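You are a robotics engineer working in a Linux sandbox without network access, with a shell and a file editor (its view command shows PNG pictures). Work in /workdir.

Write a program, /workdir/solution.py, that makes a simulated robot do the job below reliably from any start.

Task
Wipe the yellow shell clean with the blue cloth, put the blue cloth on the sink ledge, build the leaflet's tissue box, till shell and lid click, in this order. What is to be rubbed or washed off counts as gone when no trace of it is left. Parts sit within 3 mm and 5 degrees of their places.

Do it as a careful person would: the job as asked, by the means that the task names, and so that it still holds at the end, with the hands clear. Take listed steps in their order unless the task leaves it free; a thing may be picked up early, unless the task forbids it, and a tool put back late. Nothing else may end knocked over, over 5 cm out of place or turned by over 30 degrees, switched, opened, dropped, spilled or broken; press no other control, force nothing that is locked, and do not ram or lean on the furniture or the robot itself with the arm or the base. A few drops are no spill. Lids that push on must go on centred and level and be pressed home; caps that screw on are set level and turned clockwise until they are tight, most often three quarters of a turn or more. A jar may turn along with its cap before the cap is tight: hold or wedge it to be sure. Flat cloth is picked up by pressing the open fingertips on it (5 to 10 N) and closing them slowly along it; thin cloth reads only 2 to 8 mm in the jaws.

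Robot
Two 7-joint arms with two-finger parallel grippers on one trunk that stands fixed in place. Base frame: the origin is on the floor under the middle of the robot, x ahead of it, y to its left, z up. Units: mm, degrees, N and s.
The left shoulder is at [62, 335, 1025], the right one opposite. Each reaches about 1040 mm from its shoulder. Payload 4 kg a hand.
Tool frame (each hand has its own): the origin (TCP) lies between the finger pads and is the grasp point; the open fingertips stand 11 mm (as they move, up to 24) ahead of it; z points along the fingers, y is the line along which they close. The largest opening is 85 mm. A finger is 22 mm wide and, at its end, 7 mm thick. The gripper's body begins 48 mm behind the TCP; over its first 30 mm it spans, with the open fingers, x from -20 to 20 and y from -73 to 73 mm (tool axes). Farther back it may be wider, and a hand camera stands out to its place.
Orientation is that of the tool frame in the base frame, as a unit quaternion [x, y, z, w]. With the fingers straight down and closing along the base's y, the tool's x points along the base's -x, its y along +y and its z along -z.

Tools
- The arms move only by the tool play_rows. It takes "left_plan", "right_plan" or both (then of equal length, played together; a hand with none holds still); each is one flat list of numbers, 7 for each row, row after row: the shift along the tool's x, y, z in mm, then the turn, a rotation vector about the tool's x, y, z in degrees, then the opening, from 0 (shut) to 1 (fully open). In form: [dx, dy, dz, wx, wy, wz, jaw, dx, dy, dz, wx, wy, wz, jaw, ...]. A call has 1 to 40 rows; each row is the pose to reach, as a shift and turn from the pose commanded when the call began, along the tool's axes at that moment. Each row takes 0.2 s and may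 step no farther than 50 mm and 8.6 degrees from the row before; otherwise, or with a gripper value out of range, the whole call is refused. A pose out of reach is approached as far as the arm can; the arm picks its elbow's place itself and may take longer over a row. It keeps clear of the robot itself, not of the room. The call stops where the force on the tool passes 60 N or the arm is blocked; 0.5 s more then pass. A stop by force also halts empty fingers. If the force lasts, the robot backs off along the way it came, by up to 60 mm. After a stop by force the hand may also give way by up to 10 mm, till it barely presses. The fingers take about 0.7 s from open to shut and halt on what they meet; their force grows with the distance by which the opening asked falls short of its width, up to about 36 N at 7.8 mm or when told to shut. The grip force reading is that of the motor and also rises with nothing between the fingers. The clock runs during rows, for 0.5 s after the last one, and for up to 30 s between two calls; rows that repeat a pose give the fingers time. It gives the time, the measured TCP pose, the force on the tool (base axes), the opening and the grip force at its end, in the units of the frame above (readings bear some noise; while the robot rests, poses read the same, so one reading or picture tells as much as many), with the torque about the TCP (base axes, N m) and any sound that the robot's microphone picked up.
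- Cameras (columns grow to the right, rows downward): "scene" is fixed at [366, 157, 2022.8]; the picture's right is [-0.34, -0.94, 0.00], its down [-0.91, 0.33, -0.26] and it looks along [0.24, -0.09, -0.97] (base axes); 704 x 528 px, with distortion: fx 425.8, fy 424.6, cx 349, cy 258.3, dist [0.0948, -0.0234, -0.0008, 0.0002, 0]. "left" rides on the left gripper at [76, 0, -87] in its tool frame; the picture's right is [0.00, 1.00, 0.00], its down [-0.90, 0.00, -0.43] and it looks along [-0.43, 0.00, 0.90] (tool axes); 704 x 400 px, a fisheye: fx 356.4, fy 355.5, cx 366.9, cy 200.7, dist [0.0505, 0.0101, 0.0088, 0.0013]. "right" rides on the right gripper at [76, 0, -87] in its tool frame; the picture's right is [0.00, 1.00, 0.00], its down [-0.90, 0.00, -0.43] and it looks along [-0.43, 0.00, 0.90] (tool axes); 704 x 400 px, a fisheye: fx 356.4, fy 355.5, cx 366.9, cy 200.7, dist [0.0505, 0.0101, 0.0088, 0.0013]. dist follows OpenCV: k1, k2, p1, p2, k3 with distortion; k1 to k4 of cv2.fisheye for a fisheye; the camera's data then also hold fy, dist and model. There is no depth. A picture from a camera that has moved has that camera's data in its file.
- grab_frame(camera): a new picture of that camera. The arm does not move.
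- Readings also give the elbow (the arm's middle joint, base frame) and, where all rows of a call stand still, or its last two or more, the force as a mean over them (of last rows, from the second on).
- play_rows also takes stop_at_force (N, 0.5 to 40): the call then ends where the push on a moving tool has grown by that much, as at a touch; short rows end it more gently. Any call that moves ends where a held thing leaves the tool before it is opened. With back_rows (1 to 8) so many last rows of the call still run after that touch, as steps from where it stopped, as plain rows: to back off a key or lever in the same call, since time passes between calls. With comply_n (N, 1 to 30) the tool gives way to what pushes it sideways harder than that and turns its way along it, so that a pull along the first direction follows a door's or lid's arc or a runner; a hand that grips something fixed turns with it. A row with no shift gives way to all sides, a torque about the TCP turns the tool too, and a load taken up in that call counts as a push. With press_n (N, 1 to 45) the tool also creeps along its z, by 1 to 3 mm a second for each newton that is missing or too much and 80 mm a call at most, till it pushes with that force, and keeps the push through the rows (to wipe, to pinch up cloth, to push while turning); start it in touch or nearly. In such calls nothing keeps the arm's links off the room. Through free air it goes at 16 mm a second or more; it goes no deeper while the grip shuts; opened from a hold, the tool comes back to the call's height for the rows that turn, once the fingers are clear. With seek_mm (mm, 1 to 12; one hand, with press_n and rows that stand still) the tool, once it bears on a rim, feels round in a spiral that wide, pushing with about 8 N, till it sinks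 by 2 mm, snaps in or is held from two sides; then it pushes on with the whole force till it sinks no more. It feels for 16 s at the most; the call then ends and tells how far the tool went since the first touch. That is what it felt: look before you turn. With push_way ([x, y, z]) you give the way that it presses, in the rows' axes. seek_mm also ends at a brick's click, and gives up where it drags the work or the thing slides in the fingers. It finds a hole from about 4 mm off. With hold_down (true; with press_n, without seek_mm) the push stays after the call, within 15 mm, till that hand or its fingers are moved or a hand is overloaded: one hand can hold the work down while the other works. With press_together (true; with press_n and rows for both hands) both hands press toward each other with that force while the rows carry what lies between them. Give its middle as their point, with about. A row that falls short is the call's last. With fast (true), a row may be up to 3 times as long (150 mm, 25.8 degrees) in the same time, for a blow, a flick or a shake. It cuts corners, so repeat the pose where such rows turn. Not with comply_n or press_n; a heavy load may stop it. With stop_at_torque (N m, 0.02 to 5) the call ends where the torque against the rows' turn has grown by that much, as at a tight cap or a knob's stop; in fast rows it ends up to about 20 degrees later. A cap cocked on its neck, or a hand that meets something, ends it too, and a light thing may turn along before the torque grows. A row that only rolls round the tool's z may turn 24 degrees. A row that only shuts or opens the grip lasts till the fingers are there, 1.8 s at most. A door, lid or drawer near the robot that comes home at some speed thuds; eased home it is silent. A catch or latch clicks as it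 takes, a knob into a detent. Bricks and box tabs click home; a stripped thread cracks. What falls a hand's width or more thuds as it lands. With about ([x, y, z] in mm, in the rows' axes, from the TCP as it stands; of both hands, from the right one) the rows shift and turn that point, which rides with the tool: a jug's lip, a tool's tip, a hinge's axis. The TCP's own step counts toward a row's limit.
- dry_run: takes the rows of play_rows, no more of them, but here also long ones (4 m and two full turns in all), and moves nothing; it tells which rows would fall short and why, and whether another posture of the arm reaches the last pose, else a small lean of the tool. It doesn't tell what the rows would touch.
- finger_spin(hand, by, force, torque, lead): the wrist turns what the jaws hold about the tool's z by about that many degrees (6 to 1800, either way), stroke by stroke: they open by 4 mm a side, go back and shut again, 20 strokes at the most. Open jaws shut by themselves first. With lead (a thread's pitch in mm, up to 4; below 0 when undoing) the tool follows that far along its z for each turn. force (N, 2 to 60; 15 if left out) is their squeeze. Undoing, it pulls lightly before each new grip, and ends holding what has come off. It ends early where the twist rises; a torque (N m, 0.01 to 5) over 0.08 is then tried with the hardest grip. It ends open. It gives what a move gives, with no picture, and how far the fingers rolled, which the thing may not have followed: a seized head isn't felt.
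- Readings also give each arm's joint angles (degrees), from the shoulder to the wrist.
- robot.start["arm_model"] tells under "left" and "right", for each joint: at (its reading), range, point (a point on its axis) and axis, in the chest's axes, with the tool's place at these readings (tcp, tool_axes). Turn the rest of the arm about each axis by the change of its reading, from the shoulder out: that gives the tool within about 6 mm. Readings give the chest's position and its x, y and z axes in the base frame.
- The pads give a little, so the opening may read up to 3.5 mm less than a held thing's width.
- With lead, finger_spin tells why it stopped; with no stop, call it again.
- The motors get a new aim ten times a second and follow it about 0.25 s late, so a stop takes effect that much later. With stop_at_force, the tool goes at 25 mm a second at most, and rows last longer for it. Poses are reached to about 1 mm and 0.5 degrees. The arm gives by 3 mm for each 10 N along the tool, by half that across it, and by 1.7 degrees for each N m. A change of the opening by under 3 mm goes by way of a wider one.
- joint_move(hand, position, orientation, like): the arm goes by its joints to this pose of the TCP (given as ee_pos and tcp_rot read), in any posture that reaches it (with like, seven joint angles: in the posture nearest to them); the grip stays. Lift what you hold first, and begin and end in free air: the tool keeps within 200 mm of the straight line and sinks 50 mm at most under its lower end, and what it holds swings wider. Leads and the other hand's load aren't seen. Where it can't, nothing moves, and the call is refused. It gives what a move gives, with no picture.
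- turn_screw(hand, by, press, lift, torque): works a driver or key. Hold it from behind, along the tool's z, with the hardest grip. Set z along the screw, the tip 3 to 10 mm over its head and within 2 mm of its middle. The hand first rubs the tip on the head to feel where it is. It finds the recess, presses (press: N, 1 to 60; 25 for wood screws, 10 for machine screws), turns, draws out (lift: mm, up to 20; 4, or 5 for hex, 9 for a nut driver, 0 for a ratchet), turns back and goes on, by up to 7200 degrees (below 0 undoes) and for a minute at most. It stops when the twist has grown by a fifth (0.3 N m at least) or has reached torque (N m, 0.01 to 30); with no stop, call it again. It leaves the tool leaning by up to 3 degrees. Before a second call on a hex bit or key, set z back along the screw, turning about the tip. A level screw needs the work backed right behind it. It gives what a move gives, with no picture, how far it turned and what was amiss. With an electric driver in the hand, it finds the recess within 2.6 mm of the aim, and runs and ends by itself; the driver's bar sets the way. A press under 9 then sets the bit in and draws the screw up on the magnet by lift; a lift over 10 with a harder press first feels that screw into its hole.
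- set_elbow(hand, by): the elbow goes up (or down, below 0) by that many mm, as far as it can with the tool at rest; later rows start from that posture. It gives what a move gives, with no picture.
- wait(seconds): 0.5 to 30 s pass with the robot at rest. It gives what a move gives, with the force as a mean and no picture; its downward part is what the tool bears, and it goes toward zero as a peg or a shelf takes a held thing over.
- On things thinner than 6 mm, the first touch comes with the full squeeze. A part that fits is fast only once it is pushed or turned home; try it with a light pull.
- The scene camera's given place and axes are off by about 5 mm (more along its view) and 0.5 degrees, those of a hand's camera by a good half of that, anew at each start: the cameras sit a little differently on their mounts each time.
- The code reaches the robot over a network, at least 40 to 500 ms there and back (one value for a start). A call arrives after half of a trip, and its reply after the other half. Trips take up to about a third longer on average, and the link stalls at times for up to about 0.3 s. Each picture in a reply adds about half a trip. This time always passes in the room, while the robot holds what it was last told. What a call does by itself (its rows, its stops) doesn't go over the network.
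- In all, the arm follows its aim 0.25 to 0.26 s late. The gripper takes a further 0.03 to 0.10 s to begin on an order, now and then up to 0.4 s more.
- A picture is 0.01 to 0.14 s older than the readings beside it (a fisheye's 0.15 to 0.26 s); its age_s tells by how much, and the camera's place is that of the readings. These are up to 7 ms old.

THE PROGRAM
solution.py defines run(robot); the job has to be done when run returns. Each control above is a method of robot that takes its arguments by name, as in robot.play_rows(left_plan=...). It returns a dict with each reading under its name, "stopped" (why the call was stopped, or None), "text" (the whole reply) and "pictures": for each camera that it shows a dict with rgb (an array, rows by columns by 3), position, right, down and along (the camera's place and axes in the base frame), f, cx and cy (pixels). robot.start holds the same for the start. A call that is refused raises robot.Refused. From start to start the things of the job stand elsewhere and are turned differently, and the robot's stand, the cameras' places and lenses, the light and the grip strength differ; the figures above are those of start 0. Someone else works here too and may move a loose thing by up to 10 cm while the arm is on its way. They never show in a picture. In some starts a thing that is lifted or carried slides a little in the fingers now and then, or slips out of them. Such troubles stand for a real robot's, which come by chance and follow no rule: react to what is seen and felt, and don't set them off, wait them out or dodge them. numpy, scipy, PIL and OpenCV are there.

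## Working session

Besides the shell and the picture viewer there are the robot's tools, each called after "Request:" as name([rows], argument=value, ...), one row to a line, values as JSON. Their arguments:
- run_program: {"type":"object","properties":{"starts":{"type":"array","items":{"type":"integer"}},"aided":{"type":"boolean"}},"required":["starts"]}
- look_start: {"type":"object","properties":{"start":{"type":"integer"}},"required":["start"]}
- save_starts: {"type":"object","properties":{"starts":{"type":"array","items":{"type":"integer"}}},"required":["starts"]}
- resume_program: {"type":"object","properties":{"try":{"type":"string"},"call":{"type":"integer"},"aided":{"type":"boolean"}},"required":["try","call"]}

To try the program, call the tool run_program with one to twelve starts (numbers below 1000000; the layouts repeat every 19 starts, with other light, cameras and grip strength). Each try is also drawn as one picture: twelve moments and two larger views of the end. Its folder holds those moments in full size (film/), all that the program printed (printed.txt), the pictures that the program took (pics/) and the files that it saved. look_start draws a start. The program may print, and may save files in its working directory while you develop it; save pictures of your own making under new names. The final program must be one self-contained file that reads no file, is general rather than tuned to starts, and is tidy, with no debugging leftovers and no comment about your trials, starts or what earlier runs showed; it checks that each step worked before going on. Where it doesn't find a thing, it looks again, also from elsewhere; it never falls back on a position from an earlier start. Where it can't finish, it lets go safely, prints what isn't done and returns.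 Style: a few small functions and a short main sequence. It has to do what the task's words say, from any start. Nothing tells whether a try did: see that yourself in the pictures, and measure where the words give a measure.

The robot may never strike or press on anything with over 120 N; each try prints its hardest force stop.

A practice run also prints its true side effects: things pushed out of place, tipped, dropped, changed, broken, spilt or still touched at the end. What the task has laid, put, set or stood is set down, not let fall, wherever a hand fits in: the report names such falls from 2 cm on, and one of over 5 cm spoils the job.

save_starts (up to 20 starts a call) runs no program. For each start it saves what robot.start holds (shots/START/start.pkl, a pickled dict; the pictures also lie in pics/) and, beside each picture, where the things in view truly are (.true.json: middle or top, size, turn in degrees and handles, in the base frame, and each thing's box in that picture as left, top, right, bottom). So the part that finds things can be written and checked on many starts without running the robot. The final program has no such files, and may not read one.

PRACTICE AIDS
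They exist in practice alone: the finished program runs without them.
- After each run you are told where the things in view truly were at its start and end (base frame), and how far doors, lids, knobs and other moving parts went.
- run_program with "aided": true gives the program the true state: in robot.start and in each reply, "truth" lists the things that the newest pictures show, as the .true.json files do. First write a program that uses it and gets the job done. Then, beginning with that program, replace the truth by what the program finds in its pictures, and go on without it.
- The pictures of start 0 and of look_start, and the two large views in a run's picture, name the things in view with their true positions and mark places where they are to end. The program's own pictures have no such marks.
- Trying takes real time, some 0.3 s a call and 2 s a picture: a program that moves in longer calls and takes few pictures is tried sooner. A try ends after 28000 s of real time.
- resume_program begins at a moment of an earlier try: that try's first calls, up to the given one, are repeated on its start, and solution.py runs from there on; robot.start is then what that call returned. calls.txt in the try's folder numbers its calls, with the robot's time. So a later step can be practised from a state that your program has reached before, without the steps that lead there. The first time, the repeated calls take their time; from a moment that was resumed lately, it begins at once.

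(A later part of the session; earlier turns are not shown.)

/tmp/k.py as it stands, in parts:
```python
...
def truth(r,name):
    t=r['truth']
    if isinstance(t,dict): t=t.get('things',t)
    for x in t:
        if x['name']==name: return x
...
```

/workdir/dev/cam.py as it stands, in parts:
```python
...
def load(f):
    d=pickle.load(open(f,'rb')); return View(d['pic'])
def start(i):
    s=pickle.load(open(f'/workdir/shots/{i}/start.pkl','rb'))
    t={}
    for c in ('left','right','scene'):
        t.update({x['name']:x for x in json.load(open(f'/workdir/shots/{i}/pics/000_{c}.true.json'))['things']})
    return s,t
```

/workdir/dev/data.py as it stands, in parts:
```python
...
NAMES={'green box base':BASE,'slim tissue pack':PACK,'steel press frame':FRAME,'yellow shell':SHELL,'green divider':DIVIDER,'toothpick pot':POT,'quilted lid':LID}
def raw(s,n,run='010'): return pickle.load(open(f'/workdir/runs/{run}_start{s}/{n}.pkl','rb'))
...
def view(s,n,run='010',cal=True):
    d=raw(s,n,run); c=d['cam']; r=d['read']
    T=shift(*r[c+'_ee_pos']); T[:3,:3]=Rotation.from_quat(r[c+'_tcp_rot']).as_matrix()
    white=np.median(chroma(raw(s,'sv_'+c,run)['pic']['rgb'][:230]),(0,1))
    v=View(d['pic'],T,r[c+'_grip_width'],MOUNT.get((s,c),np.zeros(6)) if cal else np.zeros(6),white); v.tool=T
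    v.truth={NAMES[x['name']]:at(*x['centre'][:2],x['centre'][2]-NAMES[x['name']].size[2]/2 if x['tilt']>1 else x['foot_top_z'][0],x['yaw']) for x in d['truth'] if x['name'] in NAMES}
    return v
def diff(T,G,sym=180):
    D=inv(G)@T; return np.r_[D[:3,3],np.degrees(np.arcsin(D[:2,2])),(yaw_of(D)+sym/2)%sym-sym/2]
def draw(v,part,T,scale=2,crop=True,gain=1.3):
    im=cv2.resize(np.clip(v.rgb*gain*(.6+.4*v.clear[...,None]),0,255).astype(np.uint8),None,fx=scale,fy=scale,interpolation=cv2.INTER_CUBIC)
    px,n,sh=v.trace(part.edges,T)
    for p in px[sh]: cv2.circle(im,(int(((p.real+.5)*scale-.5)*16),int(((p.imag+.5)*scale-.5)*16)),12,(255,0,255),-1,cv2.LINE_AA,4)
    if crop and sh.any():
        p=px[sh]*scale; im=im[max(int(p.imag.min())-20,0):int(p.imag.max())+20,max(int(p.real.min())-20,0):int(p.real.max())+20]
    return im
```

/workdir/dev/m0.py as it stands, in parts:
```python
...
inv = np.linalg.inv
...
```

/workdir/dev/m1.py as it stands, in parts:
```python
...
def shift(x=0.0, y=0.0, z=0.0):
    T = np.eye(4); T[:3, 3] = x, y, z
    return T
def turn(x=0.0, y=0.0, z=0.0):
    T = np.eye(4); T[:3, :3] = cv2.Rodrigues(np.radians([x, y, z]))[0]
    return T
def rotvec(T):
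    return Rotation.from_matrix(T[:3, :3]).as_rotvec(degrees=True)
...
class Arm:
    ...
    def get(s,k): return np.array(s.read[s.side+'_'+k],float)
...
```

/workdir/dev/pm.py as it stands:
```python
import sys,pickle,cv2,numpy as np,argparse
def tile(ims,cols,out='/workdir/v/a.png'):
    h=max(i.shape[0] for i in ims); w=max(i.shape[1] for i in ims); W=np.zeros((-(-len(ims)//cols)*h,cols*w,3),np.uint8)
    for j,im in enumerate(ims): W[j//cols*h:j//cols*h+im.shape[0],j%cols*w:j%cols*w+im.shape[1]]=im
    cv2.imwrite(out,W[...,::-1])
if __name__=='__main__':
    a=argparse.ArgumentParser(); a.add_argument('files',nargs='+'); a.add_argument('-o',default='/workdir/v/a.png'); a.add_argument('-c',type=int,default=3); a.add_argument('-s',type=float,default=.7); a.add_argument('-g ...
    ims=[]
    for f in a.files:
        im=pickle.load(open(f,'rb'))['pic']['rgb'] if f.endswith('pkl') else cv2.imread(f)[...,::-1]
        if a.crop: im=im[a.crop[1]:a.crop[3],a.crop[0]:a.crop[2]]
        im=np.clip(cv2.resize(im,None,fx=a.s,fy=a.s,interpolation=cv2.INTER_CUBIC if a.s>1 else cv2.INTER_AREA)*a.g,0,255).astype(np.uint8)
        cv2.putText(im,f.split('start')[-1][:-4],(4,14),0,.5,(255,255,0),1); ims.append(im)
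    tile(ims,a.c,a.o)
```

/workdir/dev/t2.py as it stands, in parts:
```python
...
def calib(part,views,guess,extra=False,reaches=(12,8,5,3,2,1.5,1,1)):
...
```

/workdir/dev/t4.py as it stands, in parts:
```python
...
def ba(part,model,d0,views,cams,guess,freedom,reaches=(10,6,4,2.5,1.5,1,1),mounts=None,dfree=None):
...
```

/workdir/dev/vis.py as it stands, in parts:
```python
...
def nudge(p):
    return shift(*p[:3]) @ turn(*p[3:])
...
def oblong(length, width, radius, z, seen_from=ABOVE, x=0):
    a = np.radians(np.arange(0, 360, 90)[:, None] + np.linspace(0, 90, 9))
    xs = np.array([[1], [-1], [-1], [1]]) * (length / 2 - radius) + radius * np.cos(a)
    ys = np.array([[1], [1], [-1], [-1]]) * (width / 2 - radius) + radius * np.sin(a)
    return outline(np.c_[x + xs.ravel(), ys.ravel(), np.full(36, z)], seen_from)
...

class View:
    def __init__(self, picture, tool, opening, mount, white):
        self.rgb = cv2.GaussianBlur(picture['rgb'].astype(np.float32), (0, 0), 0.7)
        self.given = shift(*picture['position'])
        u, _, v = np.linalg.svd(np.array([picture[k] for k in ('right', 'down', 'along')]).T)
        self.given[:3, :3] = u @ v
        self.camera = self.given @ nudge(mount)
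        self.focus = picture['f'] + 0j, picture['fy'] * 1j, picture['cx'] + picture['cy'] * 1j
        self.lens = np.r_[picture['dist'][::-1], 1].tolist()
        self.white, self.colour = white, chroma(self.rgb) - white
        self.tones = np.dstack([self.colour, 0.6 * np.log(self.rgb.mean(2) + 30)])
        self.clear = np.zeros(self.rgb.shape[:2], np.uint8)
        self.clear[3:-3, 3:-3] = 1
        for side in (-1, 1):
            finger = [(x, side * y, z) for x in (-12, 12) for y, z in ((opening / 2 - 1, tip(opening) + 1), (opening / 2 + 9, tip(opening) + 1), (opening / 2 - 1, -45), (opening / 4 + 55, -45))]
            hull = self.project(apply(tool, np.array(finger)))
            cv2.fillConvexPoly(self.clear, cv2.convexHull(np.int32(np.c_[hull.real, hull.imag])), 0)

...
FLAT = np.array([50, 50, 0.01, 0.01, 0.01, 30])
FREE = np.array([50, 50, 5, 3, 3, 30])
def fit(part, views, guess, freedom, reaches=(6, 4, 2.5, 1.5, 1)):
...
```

View /workdir/runs/012_start9/film.png

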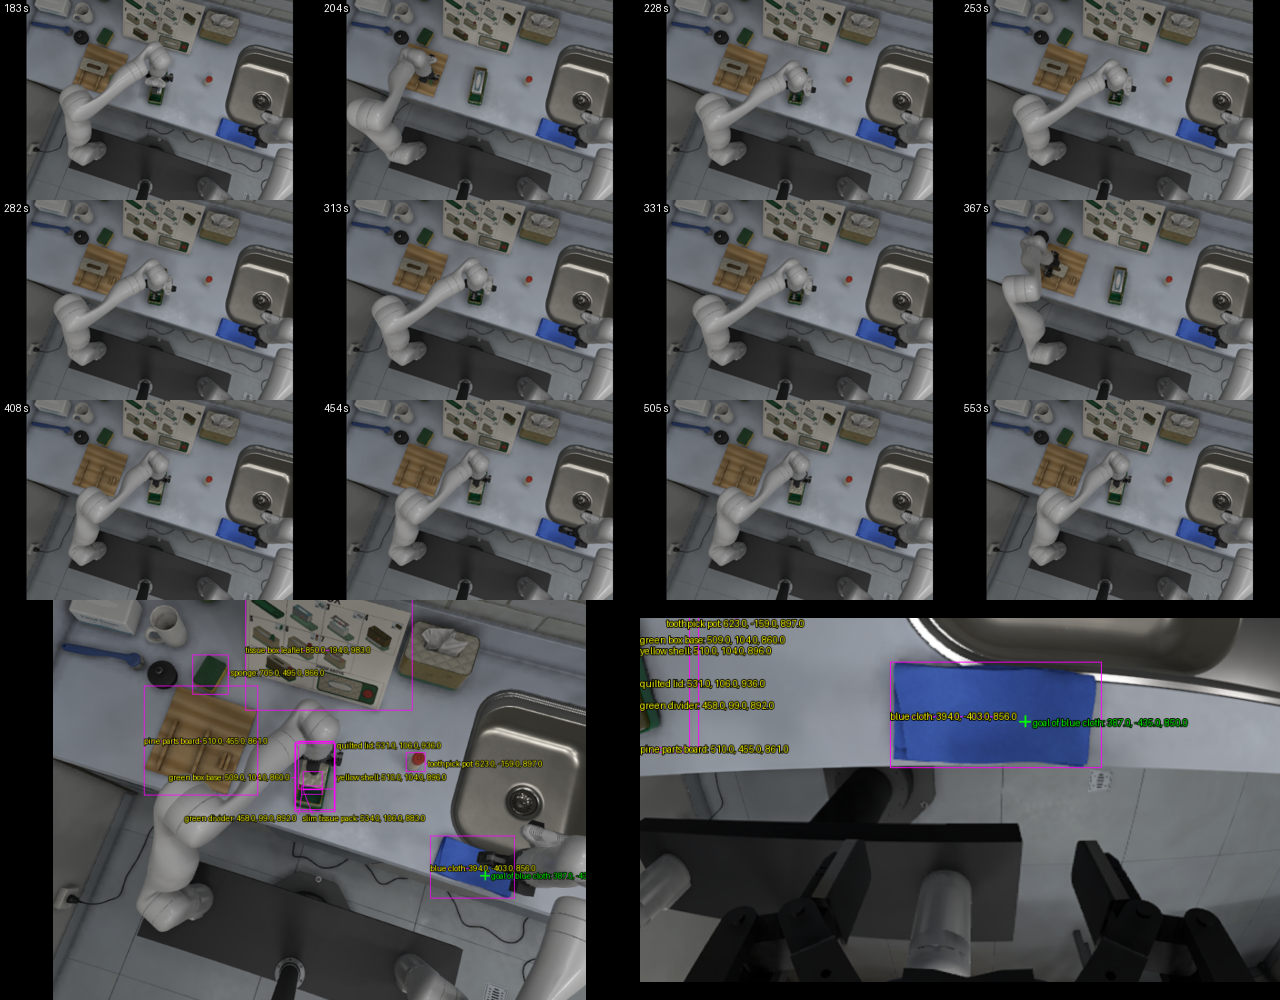

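```bash
cd /workdir/dev; python - <<'EOF'
import pickle,json,numpy as np,glob
s=pickle.load(open('/workdir/shots/0/start.pkl','rb'))
print([ (j['range']) for j in s['arm_model']['left']['joints']] if 'joints' in s['arm_model']['left'] else s['arm_model']['left'])
ab={'yellow shell':'S','green box base':'B','slim tissue pack':'K','toothpick pot':'P','quilted lid':'L','green divider':'D','steel press frame':'F'}
ALL={}
for i in range(19):
    T={}
    for f in glob.glob(f'/workdir/shots/{i}/pics/*.true.json'):
        T.update({x['name']:x for x in json.load(open(f))['things']})
    ALL[i]=T
    print(i,'ledge',[int(v) for v in T['sink ledge']['top'][:2]],' '.join('%s%d,%d,%d%s'%(a,*T[n]['centre'][:2],T[n]['yaw'],'t%d'%T[n]['tilt'] if T[n]['tilt'] else '') for n,a in ab.items() if n in T))
pickle.dump(ALL,open('layouts.pkl','wb'))
EOF
grep -h "yellow shell" ../runs/006_start9/printed.txt | cut -c1-400; ls ../runs/006_start9
```

```text
{'at': [21.04, 22.59, -17.52, 75.36, 6.69, 83.04, 141.9], 'range': [[-175.0, 175.0], [-126.0, 126.0], [-175.0, 175.0], [2.0, 145.0], [-175.0, 175.0], [-117.0, 117.0], [-175.0, 175.0]], 'point': [[60.0, 330.0, -128.4], [61.9, 335.0, 0.0], [139.7, 311.9, 194.2], [211.3, 277.9, 389.2], [370.2, 145.2, 364.7], [452.9, 80.2, 351.8], [452.8, 80.0, 184.4]], 'axis': [[0.0, 0.0, -1.0], [0.359, 0.9333, 0.0], [0.3586, -0.1379, 0.9233], [0.6017, 0.7903, -0.1156], [0.7811, -0.6125, -0.1212], [0.617, 0.7869, 0.0001], [0.0001, 0.0, -1.0]], 'slides': [False, False, False, False, False, False, False], 'tcp': [452.8, 80.1, 42.3], 'tool_axes': [[-1.0, -0.0001, -0.0001], [-0.0001, 1.0, 0.0], [0.0001, 0.0, -1.0]]}
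0 ledge [537, -535] S713,-266,-162 B759,-96,157 K676,114,-15 P555,-155,-89 L648,383,-89 D607,255,-89 F550,381,-89
1 ledge [487, -585] S528,-256,-101 B733,-303,-91 K711,59,-118 P641,-300,-60 L608,340,-90 D565,213,-90 F510,340,-90
2 ledge [437, -535] S493,-199,94 B737,-251,64 K535,71,125 P594,-80,-123 L545,333,-90 D502,206,-90 F447,333,-90
3 ledge [387, -485] S405,-165,-72 B609,-106,-6 K614,298,5 P618,-10,-28 L508,440,-90 D465,313,-90 F410,440,-90
4 ledge [437, -435] S468,-139,-83 B703,-44,174 K518,132,-33 P498,12,-65 L547,447,-92 D499,321,-92 F449,450,-92
5 ledge [437, -485] S505,-138,-42 B686,-136,90 K582,121,160 P557,17,-178 L558,440,-90 D515,313,-90 F460,440,-90
6 ledge [587, -585] S671,-224,-164 B733,55,162 K810,340,-90 P665,-357,-80 L708,340,-90 D665,213,-90 F610,340,-90
7 ledge [437, -435] S552,-34,41 B692,187,-80 K493,213,139 P698,5,-110 L558,490,-90 D515,363,-90 F460,490,-90
8 ledge [437, -585] S567,-326,-106 B570,-6,53 K642,332,-91 P708,-316,48 L540,334,-91 D494,208,-91 F442,336,-91
9 ledge [387, -435] S493,-109,-75 B511,101,-173 K457,253,76 P623,-159,-17 L508,490,-90 D465,363,-90 F410,490,-90
10 ledge [487, -485] S495,-4,-86 B675,-60,-137 K690,150,64 P559,-233,-78 L590,425,-87 D554,295,-87 F492,419,-87
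11 ledge [387, -435] S445,-183,74 B563,34,-4 K609,217,-48 P566,-182,179 L508,490,-90 D465,363,-90 F410,490,-90
12 ledge [387, -435] S512,-93,143 B429,189,-85 K616,297,138t5 P539,129,-17 L508,490,-90 D465,363,-90 F410,490,-90
13 ledge [537, -435] S539,66,88 B705,62,43 K804,308,118t6 P709,-119,-28 L640,465,-90 D596,338,-90 F542,465,-90
14 ledge [437, -585] S514,-117,100 B690,-37,111 K675,143,17t14 P474,-346,-176 L538,315,-90 D495,188,-90 F440,315,-90
15 ledge [387, -535] S667,-236,72 B486,-109,114 K510,130,77 P496,-298,-155 L508,390,-90 D465,263,-90 F410,390,-90
16 ledge [437, -385] S566,-107,85 B617,170,142 K646,536,-85 P435,104,-118 L544,527,-85 D513,397,-85 F447,518,-85
17 ledge [487, -535] S589,-219,90 B602,24,-83 K721,233,-12 P696,-182,-131 L608,390,-90 D565,263,-90 F510,390,-90
18 ledge [537, -385] S627,-132,-7 B685,-3,12 K798,267,-29 P681,172,-151 L658,540,-90 D615,413,-90 F560,540,-90
{'name': 'yellow shell', 'centre': [520.0, 19.0, 1015.0], 'size': [200.0, 72.0, 78.0], 'yaw': 0.0, 'tilt': 54, 'foot_top_z': [962.0, 1068.0]}
{'name': 'yellow shell', 'centre': [520.0, 21.0, 1013.0], 'size': [200.0, 72.0, 78.0], 'yaw': 0.0, 'tilt': 54, 'foot_top_z': [959.0, 1066.0]}
calls.txt
film
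film.png
l0.pkl
l0.png
l1.pkl
l1.png
pics
printed.txt
solution.py
w0.pkl
w0.png
w1.pkl
w1.png
w1s.pkl
w1s.png
w2.pkl
w2.png
w3.pkl
w3.png
```

```bash
cd /workdir/dev; time python t4.py
```

```text
0 [0.74 0.   0.01] [-3.36 -3.2   2.82 -0.11  0.05 -0.09] [ 3.75 -3.46  1.86 -0.44  0.43  0.12] [209.22  80.86  12.59  14.59] [21 44 20 13 45 13 29 15 13 25 23 28]
1 [ 0.47  0.24 -0.09] [ 0.01 -2.15 -5.75 -0.44 -0.6   0.11] [ 1.18 -3.53  8.09 -0.16  0.13 -0.01] [208.61  80.73  12.85  16.87] [16 72 20 38 27 24 16 16 18 20 24 21]
3 [ 0.78 -0.2  -0.19] [ 1.14  1.85  1.08  0.19 -0.42  0.15] [ 0.48  1.78 -1.4   0.1   0.01  0.38] [208.28  80.63  12.59  18.89] [ 14 132  36  16  58  16  24   8  12  18  28  15]
6 [-1.01 -0.27  0.27] [-1.4  -0.18  0.87 -0.15  0.25 -0.39] [-1.23 -1.15  1.78 -0.08  0.43 -0.09] [208.13  80.67  12.37  17.89] [19 19 25 27 20 20 21 24 25 13 35 23]
8 [-0.82 -0.71 -0.42] [ 0.32  2.84  5.23 -0.22 -0.19 -0.39] [ 1.57 -2.44  4.6  -0.13  0.31  0.2 ] [208.58  80.81  12.87  17.77] [19 17 19 20 17 12 68 19 15 54 24 29]
9 [ 0.63 -0.57 -0.45] [ 2.22  0.65 -1.88 -0.1   0.15 -0.09] [-0.66  1.21 -9.01 -0.28  0.05 -0.17] [208.96  80.8   12.77  16.88] [ 22  11  16  17  13  13  39  26  18 112  22  22]
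12 [ 0.22 -0.24 -0.11] [ 0.92 -0.12  1.51 -0.06  0.29 -0.33] [ 1.19 -2.14 -1.86 -0.43 -0.37 -0.03] [208.04  80.45  12.63  17.37] [ 13  18  16  20   9  20 142  15  17 105  17  18]
13 [-0.02 -0.61  0.48] [ 0.44 -0.64 -4.38 -0.36  0.35 -0.23] [-3.2  -0.22  3.65  0.07  0.43  0.2 ] [208.43  80.7   12.68  18.01] [17  8 19 12 11 19 31 28 17 55 18 14]
15 [-0.43  0.9   0.46] [-3.31  1.54  1.56  0.12  0.89 -0.14] [-0.91  2.16 -1.09 -0.48  0.08  0.33] [207.94  80.39  12.59  17.08] [16 37 24 40 71 20 16 17 24 17 19 17]
16 [ 0.77 -1.35 -0.13] [ 1.77  0.29  2.2  -0.66 -0.03 -0.01] [-0.92 -3.2   8.3  -0.31  0.08 -0.33] [208.91  80.77  12.62  16.48] [ 28  17  21  26 131  22  18  14  17  42  20  24]
real	0m7.626s
user	0m7.006s
sys	0m0.438s
```

```bash
cd /workdir/dev; cat > t5.py <<'EOF'
from t4 import *
from pm import tile
ims=[]
for s,k in ((3,1),(12,6),(9,9),(16,4)):
    N=[f'cal_{c}{i}' for c in ('left','right') for i in range(5)]
    V=[view(s,n,cal=False) for n in N]; cams=[0]*5+[1]*5; G=V[0].truth[BASE]
    p,r=ba(BASE,lambda d:oblong(*d,INSIDE),np.array([208.5,80.6,12.8,17.5]),V,cams,G,FLAT)
    T=G@nudge(p[:6]); v=V[k]
    T2,q=fit(BASE,[v],T,FLAT); d=raw(s,N[k])
    print(s,N[k],diff(T2,T).round(2),q,'age',d['pic'].get('age_s'),'cam vs tool',(inv(v.tool)@v.given)[:3,3].round(2),rotvec(inv(v.tool)@v.given).round(2),d['read'][d['cam']+'_joint angles'])
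    ims.append(draw(v,BASE,T,2))
tile(ims,2)
EOF
python t5.py; grep -h "cal_" ../runs/010_start3/printed.txt | cut -c1-170
```

```text
3 cal_left1 [-0.6  -0.75  0.    0.    0.   -0.13] 0.8518518518518519 age 0.24 cam vs tool [ 75.66   0.46 -86.49] [-20.09 -19.96  88.33] [35.0, 58.8, -9.5, 25.4, 8.2, 92.2, -100.4]
12 cal_right1 [ 0.65  1.04  0.   -0.   -0.    0.11] 0.9125 age 0.246 cam vs tool [ 76.06  -0.4  -86.87] [-20.04 -20.1   88.37] [40.9, 57.2, -53.6, 43.0, 42.8, 93.1, 80.7]
9 cal_right4 [-1.55  0.54  0.   -0.    0.   -0.14] 0.9195402298850575 age 0.242 cam vs tool [ 75.72   0.39 -85.06] [-20.01 -20.03  88.41] [32.5, 49.0, -25.9, 49.2, 19.7, 85.2, -108.1]
16 cal_left4 [-1.38 -1.36  0.   -0.    0.   -0.13] 0.9285714285714286 age 0.241 cam vs tool [ 75.46  -0.91 -86.36] [-20.01 -20.    88.48] [-0.4, 46.0, -42.1, 61.8, 29.5, 81.8, 80.0]
cal_left0 t 26.4 [ 586.1  -84.8 1076.9] [ -8.  -24.  -37.5] F [0.1 0.  0.2] w 85.4 J [ 23.  36. -31.  61.  23.  64. -13.] tw 0
cal_left1 t 32.9 [612.4 -86.1 968.7] [-3.7 -1.4 61.3] F [ 0.7 -0.1  0. ] w 85.4 J [  35.   59.  -10.   25.    8.   92. -100.] tw 98
cal_left2 t 40.1 [665.6 -37.7 952.7] [ -1.1  -5.  -38.3] F [ 0.4  0.3 -0.1] w 85.4 J [ 28.  62. -21.  22.  19.  92.   3.] tw -7
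cal_left3 t 45.8 [ 555.3 -177.5  952.5] [ -2.2  -4.6 -38.7] F [ 1.  -0.1 -0.2] w 85.4 J [ 42.  63. -20.  21.  18.  92. -11.] tw 7
cal_left4 t 52.8 [ 591.5 -112.6  970.3] [   1.9   -3.7 -138.6] F [0.7 0.3 0. ] w 85.4 J [ 34.  62. -32.  22.  28.  96.  93.] tw -99
cal_right0 t 68.3 [ 581.8 -116.2 1076.2] [  5.  -24.8  21.8] F [0.3 0.2 1. ] w 84.9 J [ -3.  21. -37.  84.  19.  54. -14.] tw 0
cal_right1 t 74.8 [600.3 -91.7 971.7] [  0.   -0.1 122.2] F [-0.1  0.4  0. ] w 84.9 J [  3.  51. -53.  57.  38.  87.  77.] tw 98
cal_right2 t 81.9 [583.5 -19.8 952.7] [ 0.1  0.2 22.3] F [ 0.1  0.3 -1.1] w 84.9 J [ 18.  49. -31.  54.  23.  82. -21.] tw -8
cal_right3 t 87.5 [ 652.9 -183.6  951.9] [-0.1 -0.3 22.3] F [-0.7  0.2 -0.4] w 84.9 J [  1.  49. -33.  54.  25.  82.  -5.] tw 8
cal_right4 t 94.8 [ 612.6 -124.   970.5] [ -0.4  -0.1 -78.1] F [-0.1  0.7 -0.1] w 84.9 J [  15.   43.  -12.   58.    8.   80. -104.] tw -99
```

View /workdir/v/a.png

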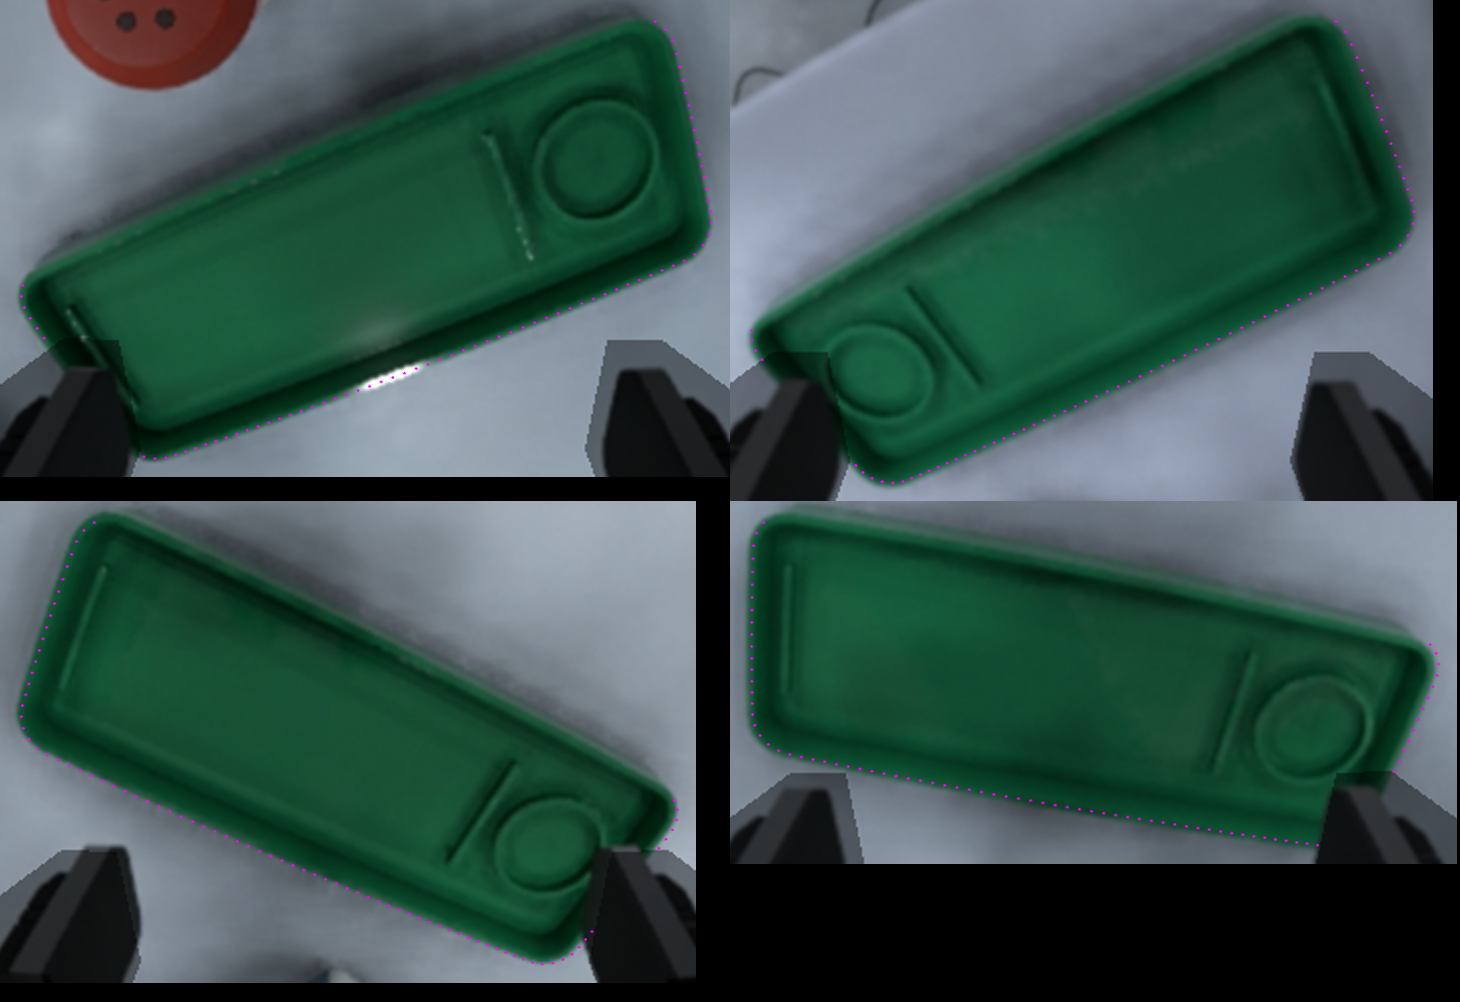

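```bash
cd /workdir/dev; cat > t5.py <<'EOF'
from t4 import *
for s,c in ((3,'left'),(9,'right'),(16,'left')):
    for n in ['sv_'+c]+[f'cal_{c}{i}' for i in range(5)]:
        v=view(s,n,cal=False); d=raw(s,n)
        print(s,n,(inv(v.tool)@v.given)[:3,3].round(2),rotvec(inv(v.tool)@v.given).round(2),d['read'][c+'_joint angles'],d['read']['time_s'])
print(d['pic'].keys()); print(d['read']['text'])
EOF
python t5.py; sed -n 1,30p ../runs/010_start9/calls.txt | cut -c1-100 | tr '\n' ';'
```

```text
3 sv_left [ 76.25   0.5  -86.26] [-20.05 -19.91  88.22] [-9.5, 9.5, -21.3, 79.7, 8.5, 67.1, -12.5] 20.2
3 cal_left0 [ 76.68   0.57 -85.95] [-19.97 -19.87  88.38] [23.3, 35.8, -31.1, 60.6, 23.4, 63.6, -13.3] 26.4
3 cal_left1 [ 75.66   0.46 -86.49] [-20.09 -19.96  88.33] [35.0, 58.8, -9.5, 25.4, 8.2, 92.2, -100.4] 32.9
3 cal_left2 [ 77.17   0.78 -86.53] [-19.89 -19.94  88.4 ] [27.6, 62.4, -21.4, 22.1, 19.4, 91.8, 2.8] 40.1
3 cal_left3 [ 76.93   0.8  -86.09] [-20.   -19.95  88.4 ] [42.5, 62.7, -19.5, 21.2, 17.8, 92.3, -10.7] 45.8
3 cal_left4 [ 76.84  -0.86 -86.1 ] [-19.93 -20.01  88.31] [34.5, 61.7, -31.5, 22.2, 28.0, 95.8, 92.6] 52.8
9 sv_right [ 75.35   0.25 -85.54] [-19.96 -19.95  88.35] [-5.5, 13.5, -32.6, 76.5, 18.5, 69.5, -28.5] 53.5
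9 cal_right0 [ 74.83   0.06 -85.29] [-20.   -20.    88.36] [16.9, 27.1, -43.3, 78.7, 26.5, 57.8, -18.7] 57.8
9 cal_right1 [ 75.42  -0.61 -85.1 ] [-20.06 -20.03  88.46] [28.0, 55.4, -54.6, 47.7, 42.4, 91.5, 78.5] 63.2
9 cal_right2 [ 74.82   0.31 -85.13] [-20.06 -19.91  88.38] [40.2, 56.0, -38.9, 41.8, 31.2, 89.2, -21.2] 69.0
9 cal_right3 [ 74.47   0.36 -85.39] [-19.97 -19.88  88.5 ] [23.3, 56.0, -40.9, 42.7, 33.0, 89.3, -5.9] 73.3
9 cal_right4 [ 75.72   0.39 -85.06] [-20.01 -20.03  88.41] [32.5, 49.0, -25.9, 49.2, 19.7, 85.2, -108.1] 79.1
16 sv_left [ 76.89  -0.19 -85.73] [-19.86 -20.06  88.47] [-8.5, 9.1, -19.6, 80.0, 8.1, 66.7, -11.9] 20.2
16 cal_left0 [ 76.93  -0.55 -85.91] [-19.94 -20.04  88.49] [-1.3, 17.4, -23.7, 86.9, 11.0, 52.8, -8.7] 24.6
16 cal_left1 [ 76.6    1.16 -86.09] [-19.79 -19.91  88.47] [13.9, 39.9, -0.4, 62.8, 0.3, 77.1, -98.1] 31.2
16 cal_left2 [ 77.37  -0.32 -86.03] [-19.91 -20.13  88.51] [-2.0, 45.3, -20.9, 58.5, 14.9, 78.6, -0.2] 38.4
16 cal_left3 [ 77.27  -0.3  -86.03] [-19.89 -20.15  88.5 ] [15.2, 45.3, -21.1, 58.3, 15.0, 78.8, -17.4] 44.2
16 cal_left4 [ 75.46  -0.91 -86.36] [-20.01 -20.    88.48] [-0.4, 46.0, -42.1, 61.8, 29.5, 81.8, 80.0] 51.1
dict_keys(['position', 'right', 'down', 'along', 'f', 'cx', 'cy', 'fy', 'dist', 'model', 'age_s', 'rgb'])
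time_s: 51.1
left_ee_pos: [608.8, 151.3, 968.8]
left_tcp_rot: [-0.528, 0.849, 0.001, 0.003]
left_wrist_force: [-0.5, 0.5, 0.0]
left_mean force: [0.19, 0.28, -0.08]
left_moment: [0.02, -0.02, -0.01]
left_grip_width: 85.2
left_finger_force: 0.0
left_joint angles: [-0.4, 46.0, -42.1, 61.8, 29.5, 81.8, 80.0]
left_elbow: [358.9, 336.4, 1319.2]
right_ee_pos: [380.2, -400.5, 1100.3]
right_tcp_rot: [1.0, 0.003, -0.001, 0.0]
right_wrist_force: [-0.8, -0.7, 0.9]
right_mean force: [-0.06, 0.22, -0.01]
right_moment: [-0.02, -0.03, 0.02]
right_grip_width: 85.2
right_finger_force: 0.1
right_joint angles: [-27.3, 2.7, -15.4, 93.8, 0.7, 83.7, 12.0]
right_elbow: [74.7, -343.2, 1442.5]
chest position: [-0.0, -0.1, 1024.9]
chest axes: [[1.0, 0.0, 0.0], [0.0, 1.0, 0.0], [0.0, 0.0, 1.0]]
1 7.5 s joint_move;2 14.6 s joint_move;3 17.6 s play_rows;4 19.0 s wait;5 19.1 s grab_frame;6 21.5 s play_rows;7 22.9 s wait;8 23.0 s grab_frame;9 27.6 s play_rows;10 29.0 s wait;11 29.1 s grab_frame;12 33.4 s play_rows;13 34.8 s wait;14 34.9 s grab_frame;15 37.7 s play_rows;16 39.1 s wait;17 39.2 s grab_frame;18 43.5 s play_rows;19 44.9 s wait;20 45.0 s grab_frame;21 49.5 s play_rows;22 52.1 s play_rows;23 53.5 s wait;24 53.6 s grab_frame;25 56.4 s play_rows;26 57.8 s wait;27 57.9 s grab_frame;28 61.8 s play_rows;29 63.2 s wait;30 63.3 s grab_frame;
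```

```bash
cd /workdir/dev; cat > t5.py <<'EOF'
from t4 import *
from t2 import calib
a=np.degrees(np.arctan2(.43,.90))
NOM=shift(76,0,-87)@turn(y=-25.5)@turn(z=90)
print(rotvec(NOM))
for s in S:
    out=[]
    for mode in (0,1):
      for c in ('left','right'):
        V=[view(s,f'cal_{c}{i}',cal=False) for i in range(5)]; G=V[0].truth[BASE]
        off=np.array([v.given[:3,3]-(v.tool@NOM)[:3,3] for v in V])
        if mode:
            for v in V: v.given=v.tool@NOM
        p,r,sd=calib(BASE,V,G)
        print(s,c[0],'tool' if mode else 'cam ',p[[0,1,5]].round(2),p[6:].round(2),r,'' if mode else (off.mean(0).round(2),off.std(0).round(2)))
    if s==9: break
EOF
python t5.py
```

```text
[-19.99769181 -19.99769181  88.37708121]
0 l cam  [ 1.43 -0.73 -0.07] [-4.   -1.33  0.51  0.07  0.08 -0.04] [0.19, 0.13, 0.17, 0.14, 0.19] (array([-0.22,  0.87, -0.63]), array([0.29, 0.13, 0.22]))
0 r cam  [1.1  0.62 0.01] [ 3.6  -1.24 -0.35 -0.21  0.47  0.1 ] [0.09, 0.09, 0.29, 0.13, 0.16] (array([-0.46, -0.32, -0.04]), array([0.22, 0.2 , 0.16]))
0 l tool [-0.   -0.27 -0.14] [-4.31 -2.08  1.21  0.05  0.17 -0.02] [0.21, 0.13, 0.18, 0.12, 0.16] 
0 r tool [ 0.2  -0.18 -0.1 ] [ 4.7  -0.75 -0.4   0.03  0.26  0.15] [0.12, 0.13, 0.18, 0.1, 0.23] 
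1 l cam  [ 1.45 -0.63 -0.21] [-1.45 -0.57 -6.12 -0.19 -0.18  0.18] [0.17, 0.12, 0.16, 0.09, 0.07] (array([ 0.19, -1.19, -0.5 ]), array([0.29, 0.2 , 0.1 ]))
1 r cam  [ 0.37  0.25 -0.08] [ 1.34 -3.35  7.62 -0.17  0.09 -0.02] [0.18, 0.15, 0.15, 0.24, 0.16] (array([ 0.76,  0.05, -0.2 ]), array([0.29, 0.3 , 0.29]))
1 l tool [ 0.43 -0.3  -0.13] [-1.96 -1.04 -5.62 -0.12 -0.11  0.11] [0.15, 0.15, 0.15, 0.09, 0.12] 
1 r tool [ 0.3  -0.27 -0.04] [ 1.3  -3.84  7.8  -0.18  0.09  0.01] [0.16, 0.14, 0.13, 0.43, 0.17] 
3 l cam  [ 0.51 -1.15 -0.11] [ 1.07 -0.87  2.51 -0.19 -0.29 -0.05] [0.21, 0.14, 0.23, 0.2, 0.07] (array([ 0.29, -1.1 , -0.64]), array([0.18, 0.29, 0.19]))
3 r cam  [ 0.82 -0.07 -0.1 ] [ 0.08  0.4  -0.3  -0.08  0.08  0.31] [0.14, 0.11, 0.13, 0.15, 0.13] (array([ 0.69,  0.32, -0.15]), array([0.18, 0.33, 0.09]))
3 l tool [ 0.11  0.09 -0.1 ] [ 0.92 -1.44  3.07 -0.19 -0.23 -0.06] [0.17, 0.17, 0.23, 0.13, 0.16] 
3 r tool [ 0.09  0.12 -0.16] [ 0.07 -0.04 -0.13 -0.1   0.09  0.33] [0.13, 0.1, 0.09, 0.17, 0.12] 
6 l cam  [-1.32 -0.25  0.05] [-0.81 -0.62  1.08 -0.19  0.11 -0.23] [0.21, 0.16, 0.17, 0.12, 0.14] (array([ 1.58, -0.04, -0.83]), array([0.27, 0.15, 0.08]))
6 r cam  [ 0.26 -0.4   0.18] [-0.15 -1.99  2.42 -0.27  0.15 -0.05] [0.1, 0.13, 0.18, 0.1, 0.13] (array([-0.15,  0.87, -0.05]), array([0.3 , 0.19, 0.18]))
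6 l tool [-0.38  0.36  0.06] [-1.79 -2.06  1.41 -0.35  0.3  -0.21] [0.26, 0.2, 0.19, 0.42, 0.23] 
6 r tool [-0.42  0.27  0.02] [-0.7  -1.92  2.3  -0.16  0.23  0.21] [0.19, 0.11, 0.18, 0.27, 0.12] 
8 l cam  [-0.69 -0.72 -0.38] [ 0.22  2.44  5.77 -0.29 -0.17 -0.41] [0.2, 0.15, 0.19, 0.3, 0.17] (array([ 0.86, -0.71, -0.7 ]), array([0.19, 0.25, 0.15]))
8 r cam  [-0.15  0.4  -0.45] [ 0.44 -3.23  4.86 -0.21  0.29  0.16] [0.13, 0.12, 0.2, 0.14, 0.1] (array([ 0.47,  0.73, -0.17]), array([0.22, 0.35, 0.21]))
8 l tool [-0.38 -0.03 -0.51] [-0.09  1.38  6.31 -0.35 -0.12 -0.2 ] [0.19, 0.14, 0.2, 0.24, 0.19] 
8 r tool [-0.52  0.09 -0.62] [ 0.61 -4.35  4.75 -0.34  0.22  0.34] [0.19, 0.17, 0.32, 0.3, 0.14] 
9 l cam  [ 0.6  -0.67 -0.45] [ 2.67  1.18 -2.08 -0.02  0.04 -0.1 ] [0.2, 0.12, 0.13, 0.13, 0.11] (array([-0.6 ,  0.75, -0.88]), array([0.26, 0.19, 0.29]))
9 r cam  [ 0.24  0.84 -0.57] [ 1.04  1.67 -8.99 -0.27 -0.   -0.06] [0.13, 0.08, 0.19, 0.2, 0.1] (array([-0.41, -0.7 , -1.87]), array([0.34, 0.49, 0.15]))
9 l tool [-0.2   0.18 -0.57] [ 2.83  0.29 -1.38 -0.09 -0.03  0.01] [0.16, 0.11, 0.12, 0.06, 0.11] 
9 r tool [-0.    0.29 -0.51] [ 1.35  1.86 -7.23 -0.19 -0.06 -0.07] [0.1, 0.08, 0.17, 0.11, 0.14] 
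```

```bash
cd /workdir/dev; python - <<'EOF'
import re
s=open('vis.py').read()
old=s[s.index("        self.given = shift(*picture['position'])"):s.index("        self.camera = self.given")]
s=s.replace(old,"        self.given = tool @ NOM\n").replace("class View:","NOM=shift(76,0,-87)@turn(y=-25.5)@turn(z=90)\nclass View:")
open('vis.py','w').write(s)
EOF
python t4.py; cat > t6.py <<'EOF'
from data import *
from pm import tile
import sys
name=sys.argv[1]; part=[p for p in NAMES.values() if p.name==name][0]
ims=[]
for s in [int(a) for a in sys.argv[3:]]:
    for n in sys.argv[2].split(','):
        try: v=view(s,name+'_'+n)
        except FileNotFoundError: continue
        G=v.truth[part]; T,q=fit(part,[v],G,FLAT if n!='held' else FREE); print(s,n,diff(T,G).round(2),round(q,2))
        ims.append(draw(v,part,T,2))
tile(ims,len(sys.argv[2].split(','))*2 if len(ims)>3 else 3)
EOF
python t6.py pack close,low 0 1 3 8
```

```text
0 [ 0.3  -0.16 -0.09] [-4.38 -1.75  0.74  0.06  0.21 -0.04] [ 4.18 -0.48 -0.75  0.05  0.36  0.17] [208.31  80.5   12.58  18.12] [20 20 20 13 19 20  9 15  9 28 28 25]
1 [ 0.39 -0.28 -0.07] [-2.03 -1.04 -5.87 -0.11 -0.11  0.08] [ 1.2  -3.47  7.46 -0.09  0.12  0.01] [208.8   80.77  12.79  17.5 ] [19 17 11  8 13 17 16 20 38 19 22 17]
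3 [ 0.09  0.1  -0.1 ] [ 0.84 -0.9   2.57 -0.11 -0.21 -0.07] [-0.08  0.7  -0.54  0.01  0.11  0.32] [208.47  80.7   12.7   18.  ] [16 15 21 13  9 17 10  8 17 17 20 17]
6 [-0.29  0.34  0.15] [-1.28 -2.    0.53 -0.39  0.22 -0.25] [-0.23 -1.54  0.9  -0.13  0.12  0.06] [209.38  81.01  12.73  18.01] [21 15 16 53 15 22 11 17 10 11 22 26]
8 [-0.46  0.03 -0.54] [-0.02  1.98  5.56 -0.26 -0.13 -0.18] [ 1.35 -3.66  4.25 -0.22  0.09  0.25] [208.64  80.75  12.85  18.1 ] [21 20 21 15 18 23 24 22 25 13 19 17]
9 [-0.08  0.28 -0.47] [ 2.06  0.77 -2.04 -0.03  0.15 -0.03] [ 1.45  2.56 -7.92 -0.08 -0.08 -0.1 ] [208.62  80.71  12.6   18.07] [22 19 18 10 15  8  8 11 14 13 18 25]
12 [-0.34  0.35 -0.14] [ 1.4  -0.6   1.63 -0.04  0.19 -0.31] [ 0.72 -2.92 -2.03 -0.39 -0.11  0.03] [208.58  80.76  12.85  17.08] [21 14 12 14 11 37 15 15 24 13 20 15]
13 [0.1  0.14 0.33] [ 0.57 -0.71 -4.87 -0.26  0.35 -0.06] [-3.28 -2.08  2.96 -0.2   0.27  0.07] [208.68  80.84  12.81  18.67] [13 22 15 13 14 19 22 21 19 19 18 14]
15 [-0.45  0.3   0.32] [-1.67 -0.7   2.19 -0.42  0.54  0.04] [-0.61  2.53 -1.68 -0.32  0.01  0.46] [208.31  80.57  12.67  17.27] [19 14 19 19 16 22 21 16 27 14 22 20]
16 [ 0.1  -0.47 -0.  ] [ 1.65  0.28  0.88 -0.47 -0.07 -0.03] [-1.07 -2.02  6.53 -0.08  0.04 -0.37] [208.91  80.82  12.74  18.03] [28 14 13 19 20 20 18 15 14 17 21 17]
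0 close [ 1.27  0.56 -0.   -0.   -0.    0.46] 0.7
0 low [ 1.9   0.05 -0.    0.   -0.   -0.37] 0.56
1 close [-0.9   0.16 -0.    0.    0.    0.7 ] 0.62
1 low [-0.77  0.57 -0.    0.   -0.    0.65] 0.46
3 close [ 0.98  0.07 -0.   -0.    0.    0.34] 0.71
3 low [ 0.6  -0.02 -0.   -0.    0.    0.18] 0.41
8 close [-0.87 -0.55 -0.    0.   -0.   -0.41] 0.74
8 low [-0.77 -0.48 -0.    0.   -0.   -0.13] 0.44
```

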